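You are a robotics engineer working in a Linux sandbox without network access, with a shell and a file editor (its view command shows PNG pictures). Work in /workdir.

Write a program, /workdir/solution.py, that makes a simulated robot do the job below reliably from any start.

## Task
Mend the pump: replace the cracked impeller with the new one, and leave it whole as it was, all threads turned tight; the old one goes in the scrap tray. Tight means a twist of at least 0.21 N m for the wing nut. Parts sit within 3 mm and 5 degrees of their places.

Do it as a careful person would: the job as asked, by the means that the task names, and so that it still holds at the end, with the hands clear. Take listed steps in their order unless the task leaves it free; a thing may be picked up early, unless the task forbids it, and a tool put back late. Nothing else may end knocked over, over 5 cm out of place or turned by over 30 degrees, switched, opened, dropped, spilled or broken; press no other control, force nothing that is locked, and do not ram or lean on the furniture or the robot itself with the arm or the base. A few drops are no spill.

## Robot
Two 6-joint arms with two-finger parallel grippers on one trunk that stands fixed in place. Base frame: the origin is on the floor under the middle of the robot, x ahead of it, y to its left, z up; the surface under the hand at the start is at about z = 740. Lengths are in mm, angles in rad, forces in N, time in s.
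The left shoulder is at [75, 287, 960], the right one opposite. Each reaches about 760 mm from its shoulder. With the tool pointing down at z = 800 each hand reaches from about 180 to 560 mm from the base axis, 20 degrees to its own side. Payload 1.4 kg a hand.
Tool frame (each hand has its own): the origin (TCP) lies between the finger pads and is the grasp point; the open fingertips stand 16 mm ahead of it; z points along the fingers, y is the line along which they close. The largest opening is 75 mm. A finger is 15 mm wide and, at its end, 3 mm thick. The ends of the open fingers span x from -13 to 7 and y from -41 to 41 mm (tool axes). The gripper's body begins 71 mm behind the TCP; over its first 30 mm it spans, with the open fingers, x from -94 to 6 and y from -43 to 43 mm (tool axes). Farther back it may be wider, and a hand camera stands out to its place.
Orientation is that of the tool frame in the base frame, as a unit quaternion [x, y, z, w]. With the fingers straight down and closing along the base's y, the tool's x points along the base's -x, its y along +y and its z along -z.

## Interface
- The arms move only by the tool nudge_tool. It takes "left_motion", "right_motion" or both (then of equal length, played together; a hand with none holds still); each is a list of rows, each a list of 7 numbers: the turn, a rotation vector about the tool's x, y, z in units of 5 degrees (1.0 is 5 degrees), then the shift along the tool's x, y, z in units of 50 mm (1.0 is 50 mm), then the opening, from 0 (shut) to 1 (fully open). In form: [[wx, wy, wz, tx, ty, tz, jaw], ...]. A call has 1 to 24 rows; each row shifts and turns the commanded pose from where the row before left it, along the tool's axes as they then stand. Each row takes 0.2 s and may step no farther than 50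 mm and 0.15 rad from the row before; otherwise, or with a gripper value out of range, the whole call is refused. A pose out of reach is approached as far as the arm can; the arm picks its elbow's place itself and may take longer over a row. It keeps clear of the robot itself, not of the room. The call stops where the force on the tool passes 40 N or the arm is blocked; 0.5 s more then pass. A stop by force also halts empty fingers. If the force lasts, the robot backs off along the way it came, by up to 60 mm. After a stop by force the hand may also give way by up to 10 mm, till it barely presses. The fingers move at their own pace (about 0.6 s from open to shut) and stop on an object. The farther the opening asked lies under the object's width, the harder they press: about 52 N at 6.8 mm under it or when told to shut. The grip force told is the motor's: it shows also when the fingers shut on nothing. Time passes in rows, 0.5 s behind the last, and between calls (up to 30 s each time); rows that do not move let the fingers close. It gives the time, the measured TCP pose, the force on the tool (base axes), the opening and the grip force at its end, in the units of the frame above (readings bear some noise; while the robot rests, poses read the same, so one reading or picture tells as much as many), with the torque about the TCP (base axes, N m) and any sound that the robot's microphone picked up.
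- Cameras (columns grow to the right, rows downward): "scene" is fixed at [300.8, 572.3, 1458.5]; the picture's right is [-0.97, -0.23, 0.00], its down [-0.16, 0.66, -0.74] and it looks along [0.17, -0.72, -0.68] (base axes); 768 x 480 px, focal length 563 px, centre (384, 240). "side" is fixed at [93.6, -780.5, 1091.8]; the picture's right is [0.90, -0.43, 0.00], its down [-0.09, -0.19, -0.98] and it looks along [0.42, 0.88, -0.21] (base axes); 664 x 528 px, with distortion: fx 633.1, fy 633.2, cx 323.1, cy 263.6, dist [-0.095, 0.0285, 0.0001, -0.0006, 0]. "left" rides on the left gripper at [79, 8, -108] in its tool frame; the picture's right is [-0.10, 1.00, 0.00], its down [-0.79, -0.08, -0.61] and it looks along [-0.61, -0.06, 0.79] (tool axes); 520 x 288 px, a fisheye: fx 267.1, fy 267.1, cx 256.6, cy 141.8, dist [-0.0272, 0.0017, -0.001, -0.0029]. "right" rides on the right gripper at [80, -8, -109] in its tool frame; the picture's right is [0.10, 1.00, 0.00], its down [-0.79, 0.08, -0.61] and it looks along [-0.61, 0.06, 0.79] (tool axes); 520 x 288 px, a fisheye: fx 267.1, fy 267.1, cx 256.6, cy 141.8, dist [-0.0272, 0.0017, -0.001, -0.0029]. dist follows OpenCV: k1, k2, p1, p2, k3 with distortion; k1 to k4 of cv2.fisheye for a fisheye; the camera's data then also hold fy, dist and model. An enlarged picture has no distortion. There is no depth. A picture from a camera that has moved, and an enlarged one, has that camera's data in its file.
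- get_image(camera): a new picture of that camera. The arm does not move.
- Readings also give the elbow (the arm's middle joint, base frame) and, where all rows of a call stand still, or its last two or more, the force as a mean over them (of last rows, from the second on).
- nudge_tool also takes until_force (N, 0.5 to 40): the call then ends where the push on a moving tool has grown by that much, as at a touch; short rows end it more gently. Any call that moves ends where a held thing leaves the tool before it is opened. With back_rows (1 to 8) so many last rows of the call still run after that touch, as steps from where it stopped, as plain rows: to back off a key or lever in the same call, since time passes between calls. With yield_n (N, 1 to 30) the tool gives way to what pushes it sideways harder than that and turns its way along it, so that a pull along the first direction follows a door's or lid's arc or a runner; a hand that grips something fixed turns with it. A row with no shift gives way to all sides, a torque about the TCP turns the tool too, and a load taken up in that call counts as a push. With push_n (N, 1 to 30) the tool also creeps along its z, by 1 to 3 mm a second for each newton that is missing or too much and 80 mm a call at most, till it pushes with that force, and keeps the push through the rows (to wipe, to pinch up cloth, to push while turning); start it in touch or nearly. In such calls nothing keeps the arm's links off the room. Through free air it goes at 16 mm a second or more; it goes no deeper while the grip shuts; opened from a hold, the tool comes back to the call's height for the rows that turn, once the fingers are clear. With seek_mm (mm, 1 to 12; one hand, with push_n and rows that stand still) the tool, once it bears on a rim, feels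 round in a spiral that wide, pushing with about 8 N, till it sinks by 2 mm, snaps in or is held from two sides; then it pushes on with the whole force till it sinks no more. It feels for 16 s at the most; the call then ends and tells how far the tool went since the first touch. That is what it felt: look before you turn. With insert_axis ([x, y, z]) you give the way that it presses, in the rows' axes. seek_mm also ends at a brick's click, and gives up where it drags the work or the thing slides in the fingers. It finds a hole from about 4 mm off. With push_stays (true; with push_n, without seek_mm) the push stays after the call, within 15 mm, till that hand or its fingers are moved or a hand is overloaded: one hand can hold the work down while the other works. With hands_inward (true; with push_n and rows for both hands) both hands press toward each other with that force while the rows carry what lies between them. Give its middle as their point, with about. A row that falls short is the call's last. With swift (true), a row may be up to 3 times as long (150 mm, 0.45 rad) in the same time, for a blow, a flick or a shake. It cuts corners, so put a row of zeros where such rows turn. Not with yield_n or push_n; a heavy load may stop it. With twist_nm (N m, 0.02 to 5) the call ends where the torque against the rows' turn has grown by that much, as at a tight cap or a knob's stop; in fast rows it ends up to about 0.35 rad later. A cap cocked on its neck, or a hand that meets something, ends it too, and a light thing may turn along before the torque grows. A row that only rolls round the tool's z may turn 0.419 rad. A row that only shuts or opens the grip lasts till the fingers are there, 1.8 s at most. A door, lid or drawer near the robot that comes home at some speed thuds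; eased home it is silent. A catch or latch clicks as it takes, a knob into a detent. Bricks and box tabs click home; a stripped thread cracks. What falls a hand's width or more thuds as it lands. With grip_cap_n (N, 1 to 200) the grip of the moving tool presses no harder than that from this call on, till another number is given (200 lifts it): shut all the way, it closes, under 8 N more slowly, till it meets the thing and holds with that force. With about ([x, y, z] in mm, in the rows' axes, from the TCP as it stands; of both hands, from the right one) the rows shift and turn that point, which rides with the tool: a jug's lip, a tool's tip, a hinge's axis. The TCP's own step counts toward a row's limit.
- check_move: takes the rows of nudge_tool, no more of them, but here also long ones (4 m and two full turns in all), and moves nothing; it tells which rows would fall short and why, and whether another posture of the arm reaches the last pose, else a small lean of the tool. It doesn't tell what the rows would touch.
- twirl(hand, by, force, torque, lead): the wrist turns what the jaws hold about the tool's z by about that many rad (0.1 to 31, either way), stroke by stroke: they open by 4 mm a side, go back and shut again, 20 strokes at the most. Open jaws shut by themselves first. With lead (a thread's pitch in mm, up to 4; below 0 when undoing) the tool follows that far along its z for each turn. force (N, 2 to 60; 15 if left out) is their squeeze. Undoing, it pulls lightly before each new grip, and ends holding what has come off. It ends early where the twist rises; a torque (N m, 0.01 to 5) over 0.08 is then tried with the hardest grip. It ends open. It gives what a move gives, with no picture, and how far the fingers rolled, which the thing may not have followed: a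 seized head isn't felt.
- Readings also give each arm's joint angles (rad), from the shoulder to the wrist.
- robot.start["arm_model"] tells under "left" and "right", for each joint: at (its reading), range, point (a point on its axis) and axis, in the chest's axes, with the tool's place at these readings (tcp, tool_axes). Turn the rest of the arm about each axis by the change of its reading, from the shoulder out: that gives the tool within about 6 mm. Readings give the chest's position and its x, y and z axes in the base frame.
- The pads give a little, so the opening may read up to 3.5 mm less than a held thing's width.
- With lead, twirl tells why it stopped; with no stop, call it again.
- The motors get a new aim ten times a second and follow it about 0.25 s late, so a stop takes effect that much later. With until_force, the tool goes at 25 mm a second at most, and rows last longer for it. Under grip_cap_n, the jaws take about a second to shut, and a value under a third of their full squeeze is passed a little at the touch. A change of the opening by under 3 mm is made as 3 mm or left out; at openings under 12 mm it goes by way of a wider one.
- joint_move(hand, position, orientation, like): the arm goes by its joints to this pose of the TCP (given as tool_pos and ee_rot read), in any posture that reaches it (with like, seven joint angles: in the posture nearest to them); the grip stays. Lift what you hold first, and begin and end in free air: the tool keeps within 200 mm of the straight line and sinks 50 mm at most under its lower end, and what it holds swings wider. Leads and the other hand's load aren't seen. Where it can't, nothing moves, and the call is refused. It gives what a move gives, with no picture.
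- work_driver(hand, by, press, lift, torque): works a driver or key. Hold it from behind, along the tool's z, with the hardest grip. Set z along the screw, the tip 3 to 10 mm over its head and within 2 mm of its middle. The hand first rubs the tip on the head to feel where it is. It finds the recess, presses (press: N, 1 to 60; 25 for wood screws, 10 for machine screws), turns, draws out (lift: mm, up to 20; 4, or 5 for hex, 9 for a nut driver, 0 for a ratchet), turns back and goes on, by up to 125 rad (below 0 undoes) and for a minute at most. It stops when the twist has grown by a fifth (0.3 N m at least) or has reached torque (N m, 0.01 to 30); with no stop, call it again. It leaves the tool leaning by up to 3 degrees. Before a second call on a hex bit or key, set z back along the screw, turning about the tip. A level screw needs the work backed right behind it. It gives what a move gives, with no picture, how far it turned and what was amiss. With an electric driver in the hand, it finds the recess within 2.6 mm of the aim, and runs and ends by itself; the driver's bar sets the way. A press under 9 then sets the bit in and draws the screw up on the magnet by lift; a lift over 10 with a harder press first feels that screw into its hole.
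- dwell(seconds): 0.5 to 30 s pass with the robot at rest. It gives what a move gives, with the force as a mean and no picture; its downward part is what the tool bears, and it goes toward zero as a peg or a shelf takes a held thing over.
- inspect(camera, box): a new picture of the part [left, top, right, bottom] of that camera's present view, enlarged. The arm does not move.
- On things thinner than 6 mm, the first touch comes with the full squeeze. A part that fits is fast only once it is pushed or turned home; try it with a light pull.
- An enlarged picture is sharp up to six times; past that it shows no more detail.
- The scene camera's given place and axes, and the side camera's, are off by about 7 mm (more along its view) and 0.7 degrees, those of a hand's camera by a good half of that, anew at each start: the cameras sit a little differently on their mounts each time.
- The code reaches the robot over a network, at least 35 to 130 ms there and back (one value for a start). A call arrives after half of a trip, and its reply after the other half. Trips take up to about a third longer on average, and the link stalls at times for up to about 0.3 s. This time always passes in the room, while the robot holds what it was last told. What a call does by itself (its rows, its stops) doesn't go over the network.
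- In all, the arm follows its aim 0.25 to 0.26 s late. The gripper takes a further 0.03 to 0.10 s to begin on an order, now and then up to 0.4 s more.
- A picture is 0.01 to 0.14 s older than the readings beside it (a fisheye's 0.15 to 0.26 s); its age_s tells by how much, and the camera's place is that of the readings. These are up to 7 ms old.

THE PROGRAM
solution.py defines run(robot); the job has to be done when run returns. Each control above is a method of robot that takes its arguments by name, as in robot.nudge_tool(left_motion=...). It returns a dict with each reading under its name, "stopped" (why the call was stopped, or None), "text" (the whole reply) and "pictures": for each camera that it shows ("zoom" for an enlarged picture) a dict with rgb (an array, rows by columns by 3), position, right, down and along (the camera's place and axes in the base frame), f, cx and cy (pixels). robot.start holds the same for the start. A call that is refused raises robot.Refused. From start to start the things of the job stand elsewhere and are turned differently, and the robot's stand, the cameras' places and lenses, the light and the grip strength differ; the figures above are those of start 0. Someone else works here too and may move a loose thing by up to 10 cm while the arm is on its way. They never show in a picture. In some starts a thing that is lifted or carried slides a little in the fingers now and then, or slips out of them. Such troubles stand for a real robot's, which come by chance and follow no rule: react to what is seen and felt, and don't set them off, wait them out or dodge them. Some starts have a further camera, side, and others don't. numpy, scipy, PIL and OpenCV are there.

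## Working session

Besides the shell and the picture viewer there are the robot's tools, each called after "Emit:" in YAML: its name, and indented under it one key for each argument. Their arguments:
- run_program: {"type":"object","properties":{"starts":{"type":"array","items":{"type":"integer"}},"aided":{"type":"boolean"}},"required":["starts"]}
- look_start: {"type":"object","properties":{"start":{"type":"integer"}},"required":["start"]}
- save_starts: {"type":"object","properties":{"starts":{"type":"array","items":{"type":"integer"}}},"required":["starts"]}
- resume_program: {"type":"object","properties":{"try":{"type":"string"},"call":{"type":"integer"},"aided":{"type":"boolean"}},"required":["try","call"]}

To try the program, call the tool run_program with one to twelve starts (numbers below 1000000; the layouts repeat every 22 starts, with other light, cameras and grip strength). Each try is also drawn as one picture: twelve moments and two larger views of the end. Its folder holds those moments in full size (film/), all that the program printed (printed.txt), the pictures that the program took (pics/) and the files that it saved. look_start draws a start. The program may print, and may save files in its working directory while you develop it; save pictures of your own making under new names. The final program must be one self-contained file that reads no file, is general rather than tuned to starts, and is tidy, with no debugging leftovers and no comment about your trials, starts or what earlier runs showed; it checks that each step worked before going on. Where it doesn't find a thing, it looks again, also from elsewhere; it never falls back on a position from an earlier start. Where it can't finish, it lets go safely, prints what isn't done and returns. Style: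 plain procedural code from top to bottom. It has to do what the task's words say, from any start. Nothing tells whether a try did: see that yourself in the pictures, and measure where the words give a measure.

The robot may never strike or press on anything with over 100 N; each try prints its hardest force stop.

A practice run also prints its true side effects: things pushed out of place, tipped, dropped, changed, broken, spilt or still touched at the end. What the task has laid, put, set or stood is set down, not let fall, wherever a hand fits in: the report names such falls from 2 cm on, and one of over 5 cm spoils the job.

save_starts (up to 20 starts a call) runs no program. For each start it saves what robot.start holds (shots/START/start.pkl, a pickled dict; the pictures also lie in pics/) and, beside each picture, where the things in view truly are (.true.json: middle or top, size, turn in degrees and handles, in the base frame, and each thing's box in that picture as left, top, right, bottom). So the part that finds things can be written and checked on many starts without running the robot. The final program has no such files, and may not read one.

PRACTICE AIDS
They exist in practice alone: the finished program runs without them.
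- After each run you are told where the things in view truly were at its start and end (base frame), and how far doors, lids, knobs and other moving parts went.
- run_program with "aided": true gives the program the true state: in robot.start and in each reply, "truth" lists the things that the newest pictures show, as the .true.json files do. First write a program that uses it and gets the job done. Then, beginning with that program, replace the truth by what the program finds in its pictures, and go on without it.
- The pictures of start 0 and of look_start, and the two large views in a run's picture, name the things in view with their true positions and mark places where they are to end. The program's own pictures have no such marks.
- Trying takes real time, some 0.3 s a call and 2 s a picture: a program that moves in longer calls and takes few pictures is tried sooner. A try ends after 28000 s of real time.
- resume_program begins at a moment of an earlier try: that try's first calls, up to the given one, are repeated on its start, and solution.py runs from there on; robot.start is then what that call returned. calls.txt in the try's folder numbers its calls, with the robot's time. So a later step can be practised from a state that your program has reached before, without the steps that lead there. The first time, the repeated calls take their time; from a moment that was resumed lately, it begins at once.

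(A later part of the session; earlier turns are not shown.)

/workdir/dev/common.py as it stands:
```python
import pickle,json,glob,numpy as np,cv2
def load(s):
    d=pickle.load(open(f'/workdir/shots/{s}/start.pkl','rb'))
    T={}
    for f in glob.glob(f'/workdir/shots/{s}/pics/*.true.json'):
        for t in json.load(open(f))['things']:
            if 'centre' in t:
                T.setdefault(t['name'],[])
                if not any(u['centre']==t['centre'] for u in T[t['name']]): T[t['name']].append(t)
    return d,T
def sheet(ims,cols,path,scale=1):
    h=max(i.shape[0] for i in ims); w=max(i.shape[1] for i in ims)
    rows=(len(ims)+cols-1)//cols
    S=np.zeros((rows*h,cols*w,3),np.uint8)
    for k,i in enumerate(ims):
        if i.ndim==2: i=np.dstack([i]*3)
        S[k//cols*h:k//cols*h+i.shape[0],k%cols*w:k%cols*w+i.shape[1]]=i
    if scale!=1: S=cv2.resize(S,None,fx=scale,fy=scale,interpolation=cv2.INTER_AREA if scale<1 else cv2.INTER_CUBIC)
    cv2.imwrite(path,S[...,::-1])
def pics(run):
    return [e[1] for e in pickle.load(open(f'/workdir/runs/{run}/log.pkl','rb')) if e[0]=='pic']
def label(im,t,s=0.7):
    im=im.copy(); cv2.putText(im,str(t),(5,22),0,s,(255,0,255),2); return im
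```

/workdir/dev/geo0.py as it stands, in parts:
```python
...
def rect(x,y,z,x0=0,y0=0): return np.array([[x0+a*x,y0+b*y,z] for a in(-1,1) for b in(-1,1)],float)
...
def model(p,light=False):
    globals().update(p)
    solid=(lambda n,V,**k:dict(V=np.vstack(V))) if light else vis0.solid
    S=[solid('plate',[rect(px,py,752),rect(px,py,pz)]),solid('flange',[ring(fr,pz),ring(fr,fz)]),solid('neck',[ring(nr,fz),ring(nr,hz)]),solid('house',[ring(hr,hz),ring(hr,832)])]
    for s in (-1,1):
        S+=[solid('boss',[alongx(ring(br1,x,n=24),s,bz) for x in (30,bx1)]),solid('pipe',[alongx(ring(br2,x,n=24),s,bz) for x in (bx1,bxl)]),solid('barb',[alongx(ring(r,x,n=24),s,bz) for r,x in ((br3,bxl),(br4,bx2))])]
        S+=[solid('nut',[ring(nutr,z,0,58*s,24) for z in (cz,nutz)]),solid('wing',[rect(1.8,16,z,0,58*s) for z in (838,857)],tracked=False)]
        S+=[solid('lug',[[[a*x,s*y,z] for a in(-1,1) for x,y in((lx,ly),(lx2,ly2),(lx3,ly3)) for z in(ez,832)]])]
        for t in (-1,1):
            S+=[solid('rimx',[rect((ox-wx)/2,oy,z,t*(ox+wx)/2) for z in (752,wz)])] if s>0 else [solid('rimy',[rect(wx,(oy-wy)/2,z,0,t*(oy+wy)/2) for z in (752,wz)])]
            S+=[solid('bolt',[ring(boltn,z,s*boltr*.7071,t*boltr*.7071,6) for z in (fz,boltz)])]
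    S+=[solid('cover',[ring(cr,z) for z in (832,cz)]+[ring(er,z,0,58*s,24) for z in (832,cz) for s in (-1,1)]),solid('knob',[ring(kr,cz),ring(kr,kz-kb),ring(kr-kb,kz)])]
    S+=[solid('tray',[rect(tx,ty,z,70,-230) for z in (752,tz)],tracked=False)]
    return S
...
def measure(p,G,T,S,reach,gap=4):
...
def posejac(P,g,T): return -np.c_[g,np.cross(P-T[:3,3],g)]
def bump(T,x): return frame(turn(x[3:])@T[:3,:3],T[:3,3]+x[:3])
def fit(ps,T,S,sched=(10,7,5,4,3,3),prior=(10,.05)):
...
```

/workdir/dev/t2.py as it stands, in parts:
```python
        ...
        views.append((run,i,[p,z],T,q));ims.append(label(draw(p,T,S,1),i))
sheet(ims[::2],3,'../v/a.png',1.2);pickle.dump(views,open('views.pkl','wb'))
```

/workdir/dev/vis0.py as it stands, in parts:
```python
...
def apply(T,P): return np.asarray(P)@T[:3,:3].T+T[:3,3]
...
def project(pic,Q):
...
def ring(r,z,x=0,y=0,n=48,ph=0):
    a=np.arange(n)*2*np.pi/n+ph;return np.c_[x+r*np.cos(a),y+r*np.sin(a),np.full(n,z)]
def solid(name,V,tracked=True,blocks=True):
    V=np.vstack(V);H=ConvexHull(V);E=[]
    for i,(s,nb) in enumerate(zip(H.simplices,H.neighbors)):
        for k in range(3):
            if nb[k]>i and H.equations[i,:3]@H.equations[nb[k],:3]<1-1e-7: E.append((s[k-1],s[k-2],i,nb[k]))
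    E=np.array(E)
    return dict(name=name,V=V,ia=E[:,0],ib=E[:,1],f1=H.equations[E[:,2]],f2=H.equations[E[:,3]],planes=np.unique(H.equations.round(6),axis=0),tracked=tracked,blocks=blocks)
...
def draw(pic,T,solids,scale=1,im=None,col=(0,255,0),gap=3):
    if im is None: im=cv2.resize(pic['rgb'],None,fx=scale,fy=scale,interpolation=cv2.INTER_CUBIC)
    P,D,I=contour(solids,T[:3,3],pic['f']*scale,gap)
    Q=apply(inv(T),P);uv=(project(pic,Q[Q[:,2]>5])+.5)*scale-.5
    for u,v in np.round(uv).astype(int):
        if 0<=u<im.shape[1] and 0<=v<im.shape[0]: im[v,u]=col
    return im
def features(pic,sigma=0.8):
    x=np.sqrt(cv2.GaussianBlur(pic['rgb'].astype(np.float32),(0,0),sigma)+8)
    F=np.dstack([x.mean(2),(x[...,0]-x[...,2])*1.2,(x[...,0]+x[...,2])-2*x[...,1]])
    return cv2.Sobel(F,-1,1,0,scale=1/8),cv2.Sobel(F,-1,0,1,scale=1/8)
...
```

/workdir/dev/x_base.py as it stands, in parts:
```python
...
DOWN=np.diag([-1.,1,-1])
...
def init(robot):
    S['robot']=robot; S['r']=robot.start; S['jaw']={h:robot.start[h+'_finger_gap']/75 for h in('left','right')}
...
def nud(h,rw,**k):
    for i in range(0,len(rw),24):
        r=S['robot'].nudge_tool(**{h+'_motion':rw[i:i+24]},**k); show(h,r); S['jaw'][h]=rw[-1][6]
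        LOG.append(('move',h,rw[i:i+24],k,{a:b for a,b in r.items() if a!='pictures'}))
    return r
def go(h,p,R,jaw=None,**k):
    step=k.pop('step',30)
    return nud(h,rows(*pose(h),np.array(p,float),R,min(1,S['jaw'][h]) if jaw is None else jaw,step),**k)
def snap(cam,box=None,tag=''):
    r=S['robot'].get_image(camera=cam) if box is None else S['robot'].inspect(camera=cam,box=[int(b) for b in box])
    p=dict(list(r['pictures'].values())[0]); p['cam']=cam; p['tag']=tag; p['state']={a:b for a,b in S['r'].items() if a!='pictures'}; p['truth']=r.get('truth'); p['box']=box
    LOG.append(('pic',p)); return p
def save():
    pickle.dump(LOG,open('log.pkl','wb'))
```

View /workdir/v/a.png

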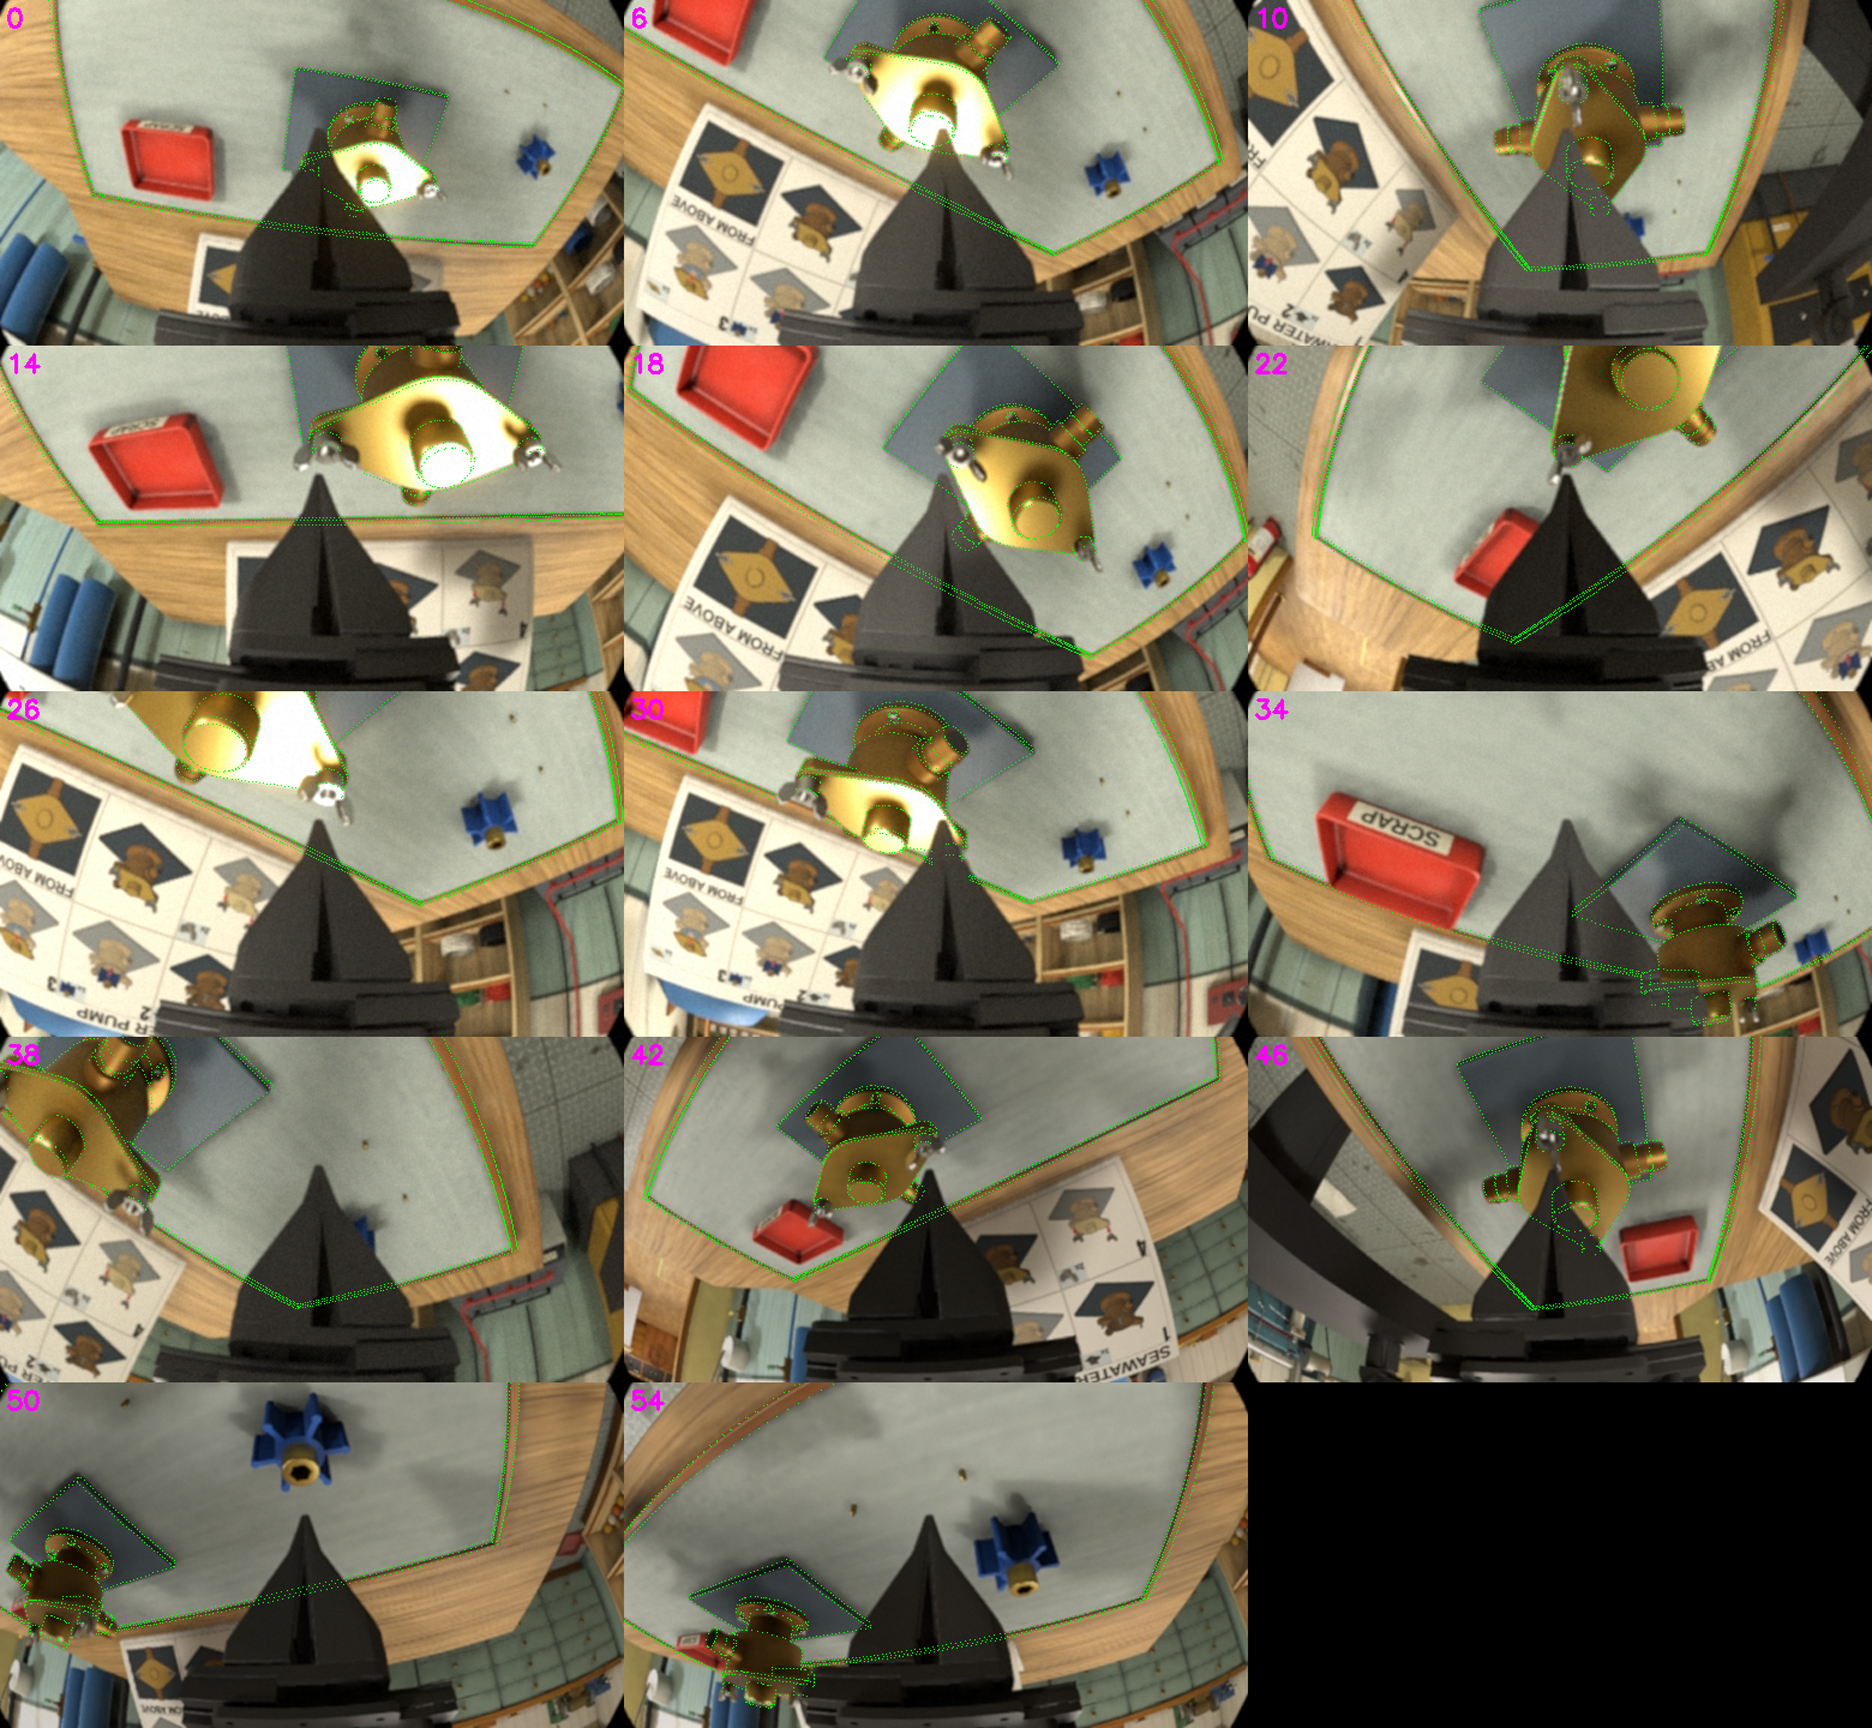

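```bash
cd /workdir/dev; cat > t3.py <<'E'
from common import *; from geo0 import *
np.set_printoptions(precision=2,suppress=True,linewidth=200)
views=pickle.load(open('views.pkl','rb'));par=dict(PAR)
keys=[k for k in par if k not in('tx','ty','tz')]
groups=sorted({(v[0],v[2][0]['cam']) for v in views});NG=5
cal={g:np.zeros(NG) for g in groups}
Ts=[v[3] for v in views];Gs=[[features(p,.8) for p in v[2]] for v in views]
n=len(keys)+NG*len(groups)
for it,reach in enumerate((4,4,4,3,3,3,2.5,2.5)):
    S=model(par);L0=model(par,True);dV=[]
    for k in keys:
        q=dict(par);q[k]+=.01;dV.append([(a['V']-b['V'])/.01 for a,b in zip(model(q,True),L0)])
    offs=np.cumsum([0]+[len(s['V']) for s in S]);dV=np.array([np.vstack(d) for d in dV])
    data=[]
    for v,T,G in zip(views,Ts,Gs):
        Js=[];Jp=[];o=[];w=[];g0=(v[0],v[2][0]['cam']);c=cal[g0];gi=len(keys)+NG*groups.index(g0)
        for m,(p,Gi) in enumerate(zip(v[2],G)):
            p=dict(p)
            if m==0: p['f']=p['fy']=p['f']*(1+c[0]/100);p['cx']+=c[1];p['cy']+=c[2];p['dist']=np.array(p['dist'])+[c[4]/100,0,0,0]
            else: p['f']*=1+c[3]/100
            P,g,off,ww,I=measure(p,Gi,T,S,reach)
            ia=offs[I[:,0].astype(int)]+I[:,1].astype(int);ib=offs[I[:,0].astype(int)]+I[:,2].astype(int);t=I[:,3,None]
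            J=np.zeros((len(P),n));J[:,:len(keys)]=np.einsum('knj,nj->nk',dV[:,ia]*(1-t)+dV[:,ib]*t,g)
            Q=apply(inv(T),P);uv=project(p,Q);gc=g@T[:3,:3]
            # image normal from g
            Jm=np.stack([(project(p,Q+.01*e)-uv)/.01 for e in np.eye(3)],2);nr=np.einsum('nij,nj->ni',np.linalg.pinv(Jm.transpose(0,2,1)),gc)
            rad=((uv-[p['cx'],p['cy']])*nr).sum(1)/100
            if m==0: J[:,gi]=rad;J[:,gi+1:gi+3]=nr;J[:,gi+4]=rad*np.arctan2(np.hypot(Q[:,0],Q[:,1]),Q[:,2])**2
            else: J[:,gi+3]=rad
            Js.append(J);Jp.append(posejac(P,g,T));o.append(off);w.append(ww)
        data.append((np.vstack(Js),np.vstack(Jp),np.concatenate(o),np.concatenate(w)))
    xs=np.zeros(n);xp=np.zeros((len(views),6))
    for k in range(5):
        A=np.eye(n)*3;b=np.zeros(n);keep=[]
        for i,(Js,Jp,o,w) in enumerate(data):
            W=w/(1+((o-Js@xs-Jp@xp[i])/max(reach*.5*.75**k,.7))**2)**2
            App=np.linalg.inv(Jp.T@(Jp*W[:,None])+np.eye(6)*1e-3);Aps=Jp.T@(Js*W[:,None]);bp=Jp.T@(W*o)
            A+=Js.T@(Js*W[:,None])-Aps.T@App@Aps;b+=Js.T@(W*o)-Aps.T@App@bp;keep.append((App,Aps,bp))
        xs=np.linalg.solve(A,b)
        for i,(App,Aps,bp) in enumerate(keep): xp[i]=App@(bp-Aps@xs)
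    for j,k in enumerate(keys): par[k]+=xs[j]
    for j,g in enumerate(groups): cal[g]+=xs[len(keys)+NG*j:len(keys)+NG*j+NG]
    Ts=[bump(T,x) for T,x in zip(Ts,xp)]
    print(it,np.mean([(w*(abs(o)<.7)).mean() for _,_,o,w in data]),np.abs(xs).max())
print({k:round(float(v),2) for k,v in par.items()});print(cal)
S=model(par)
sheet([draw(views[i][2][1],Ts[i],S,1.8,gap=2) for i in (14+27,21+27)],2,'../v/a.png')
pickle.dump((par,cal,Ts),open('shape.pkl','wb'))
E
time python3 t3.py
```

```text
0 0.4492708723430993 1.6116582504510855
1 0.5129324277012567 1.5413292809314445
2 0.5479610790796838 1.4018272320239509
3 0.5718394414662465 1.234425775950492
4 0.5806337599689019 0.8741266588948706
5 0.5864388187896787 0.6667578769058354
6 0.5873233198822253 0.5065528290550498
7 0.5867505015607583 0.39006783948995555
{'px': 63.99, 'py': 84.0, 'pz': 759.26, 'fr': 39.42, 'fz': 765.2, 'nr': 20.87, 'hz': 791.69, 'hr': 37.5, 'cz': 832.29, 'kr': 15.21, 'kz': 851.08, 'kb': 2.14, 'bz': 812.01, 'br1': 12.45, 'bx1': 46.78, 'br2': 9.6, 'bx2': 66.53, 'bxl': 52.67, 'br3': 10.75, 'br4': 9.18, 'er': 9.62, 'ez': 819.43, 'wx': 164.38, 'wy': 385.46, 'wz': 754.57, 'ox': 172.19, 'oy': 393.99, 'nutr': 7.46, 'nutz': 842.06, 'tx': 50.0, 'ty': 60.0, 'tz': 777.0, 'boltr': 32.0, 'boltz': 768.49, 'boltn': 4.5, 'cr': 37.58, 'lx': 14.82, 'ly': 33.44, 'lx2': 8.77, 'ly2': 61.33, 'lx3': 3.93, 'ly3': 66.38}
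{('005_start0', 'left'): array([-0.3 , -0.26, -0.29,  0.04,  0.31]), ('005_start0', 'right'): array([ 0.05,  0.13, -0.3 ,  0.27,  0.07]), ('005_start22', 'left'): array([-0.76, -0.15, -0.01, -0.62,  0.38]), ('005_start22', 'right'): array([-0.03,  0.01, -0.32,  0.16,  0.2 ])}
real	0m28.902s
user	0m54.995s
sys	0m1.054s
```

View /workdir/v/a.png

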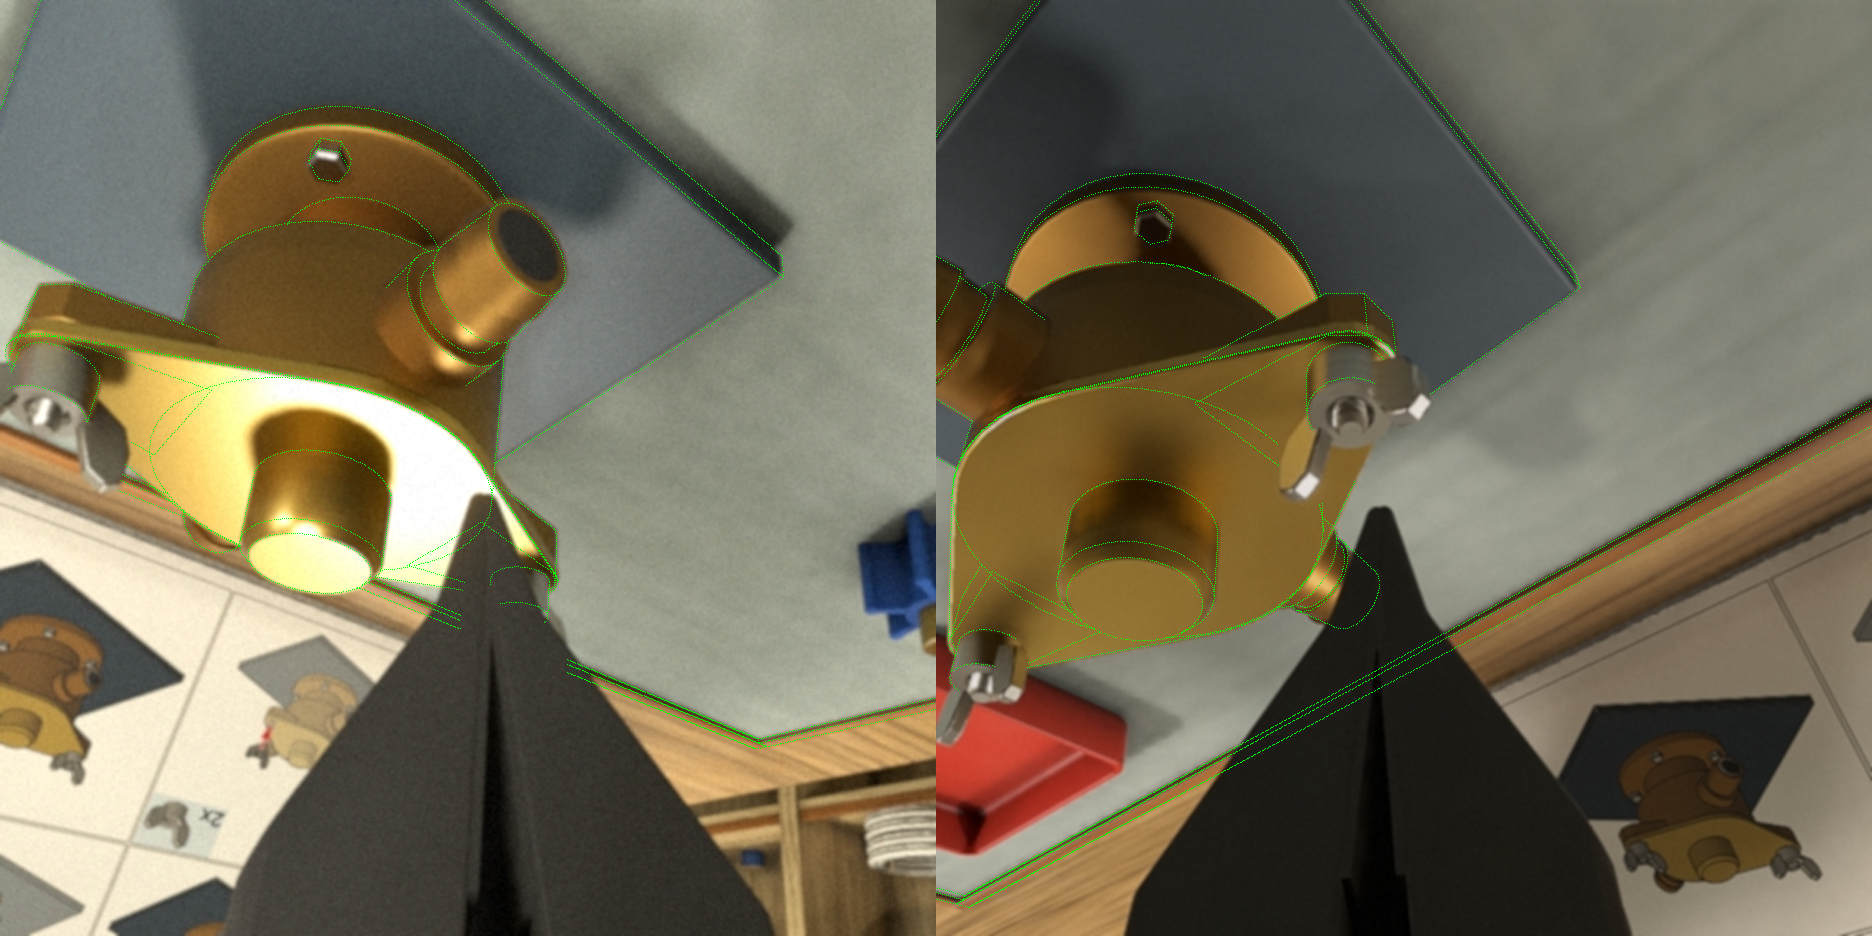

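```bash
cd /workdir/dev; python3 - <<'E'
import re
s=open('geo0.py').read()
s=re.sub(r"PAR=dict\(.*\)\n","PAR=dict(px=65,py=85,pz=760,pb=.8,fr=40,fz=766,nr=22,hz=792.5,hr=38,cz=836,cb=.8,kr=15.4,kz=855,kb=2.2,bz=813,br1=12.6,bx1=47.5,br2=9.8,bx2=67,bxl=57,br3=10.9,br4=9.3,er=10,ez=822,wx=167,wy=392,wz=755,ox=175,oy=400,nutr=7.5,nutz=845.5,tx=50,ty=60,tz=777,boltr=32.4,boltz=769.3,boltn=4.5,cr=38,lx=15,ly=34,lx2=9,ly2=62.5,lx3=4,ly3=67.5)\n",s,1)
s=s.replace("solid('plate',[rect(px,py,752),rect(px,py,pz)])","solid('plate',[rect(px-pb,py-pb,752),rect(px,py,752+pb),rect(px,py,pz-pb),rect(px-pb,py-pb,pz)])")
s=s.replace("[ring(cr,z) for z in (832,cz)]+[ring(er,z,0,58*s,24) for z in (832,cz) for s in (-1,1)]","[ring(r-b,z,0,y) for z,b in ((832,0),(cz-cb,0),(cz,cb)) for r,y in((cr,0),(er,58),(er,-58))]")
open('geo0.py','w').write(s)
s=open('t3.py').read()
s=s.replace("('tx','ty','tz')","('tx','ty','tz','px','py','cz','kz','ox','oy','cr')").replace("Ts=[v[3] for v in views]","Ts=[fit(v[2],v[3],model(par),(4,3))[0] for v in views]")
open('t3.py','w').write(s)
E
python3 t3.py; cat > e2.py <<'E'
def run(robot):
    init(robot)
    try:
        for h,sg in (('right',-1),('left',1)):
            go(h,[330,sg*250,900],DOWN,1)
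        for h,sg in (('right',-1),('left',1)):
            for j in (1,.5,.2,0):
                nud(h,[[0,0,0,0,0,0,j]]*4)
                snap(h,[170,20,350,200] if j>.6 else [200,50,320,170])
    finally: save()
E
cat x_base.py e2.py > ../solution.py
```

```text
0 0.4823614485216313 1.6494535602651499
1 0.5222844314770905 1.222189703030346
2 0.5462316105698447 0.7489872774355826
3 0.5631504034950585 0.325032617955209
4 0.5678112725188657 0.12861317613242035
5 0.5701789410575414 0.11719241679148738
6 0.5716562385105504 0.06701522002962357
7 0.5719055302577017 0.05110017038423115
{'px': 65.0, 'py': 85.0, 'pz': 761.06, 'pb': 0.02, 'fr': 39.8, 'fz': 767.24, 'nr': 21.03, 'hz': 794.22, 'hr': 37.82, 'cz': 836.0, 'cb': 0.1, 'kr': 15.37, 'kz': 855.0, 'kb': 2.18, 'bz': 815.04, 'br1': 12.76, 'bx1': 47.23, 'br2': 9.79, 'bx2': 67.38, 'bxl': 53.22, 'br3': 10.9, 'br4': 9.16, 'er': 9.86, 'ez': 822.63, 'wx': 167.45, 'wy': 391.97, 'wz': 755.03, 'ox': 175.0, 'oy': 400.0, 'nutr': 7.61, 'nutz': 846.08, 'tx': 50.0, 'ty': 60.0, 'tz': 777.0, 'boltr': 33.12, 'boltz': 772.41, 'boltn': 4.61, 'cr': 38.0, 'lx': 14.87, 'ly': 33.97, 'lx2': 8.86, 'ly2': 61.9, 'lx3': 3.99, 'ly3': 67.05}
{('005_start0', 'left'): array([-0.41, -0.46, -0.01,  0.2 ,  0.54]), ('005_start0', 'right'): array([ 0.1 ,  0.06, -0.11,  0.12,  0.02]), ('005_start22', 'left'): array([-0.57, -0.19,  0.23, -0.24,  0.8 ]), ('005_start22', 'right'): array([-0.02, -0.05, -0.13, -0.04,  0.2 ])}<stdin>:3: DeprecationWarning: 'count' is passed as positional argument
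```

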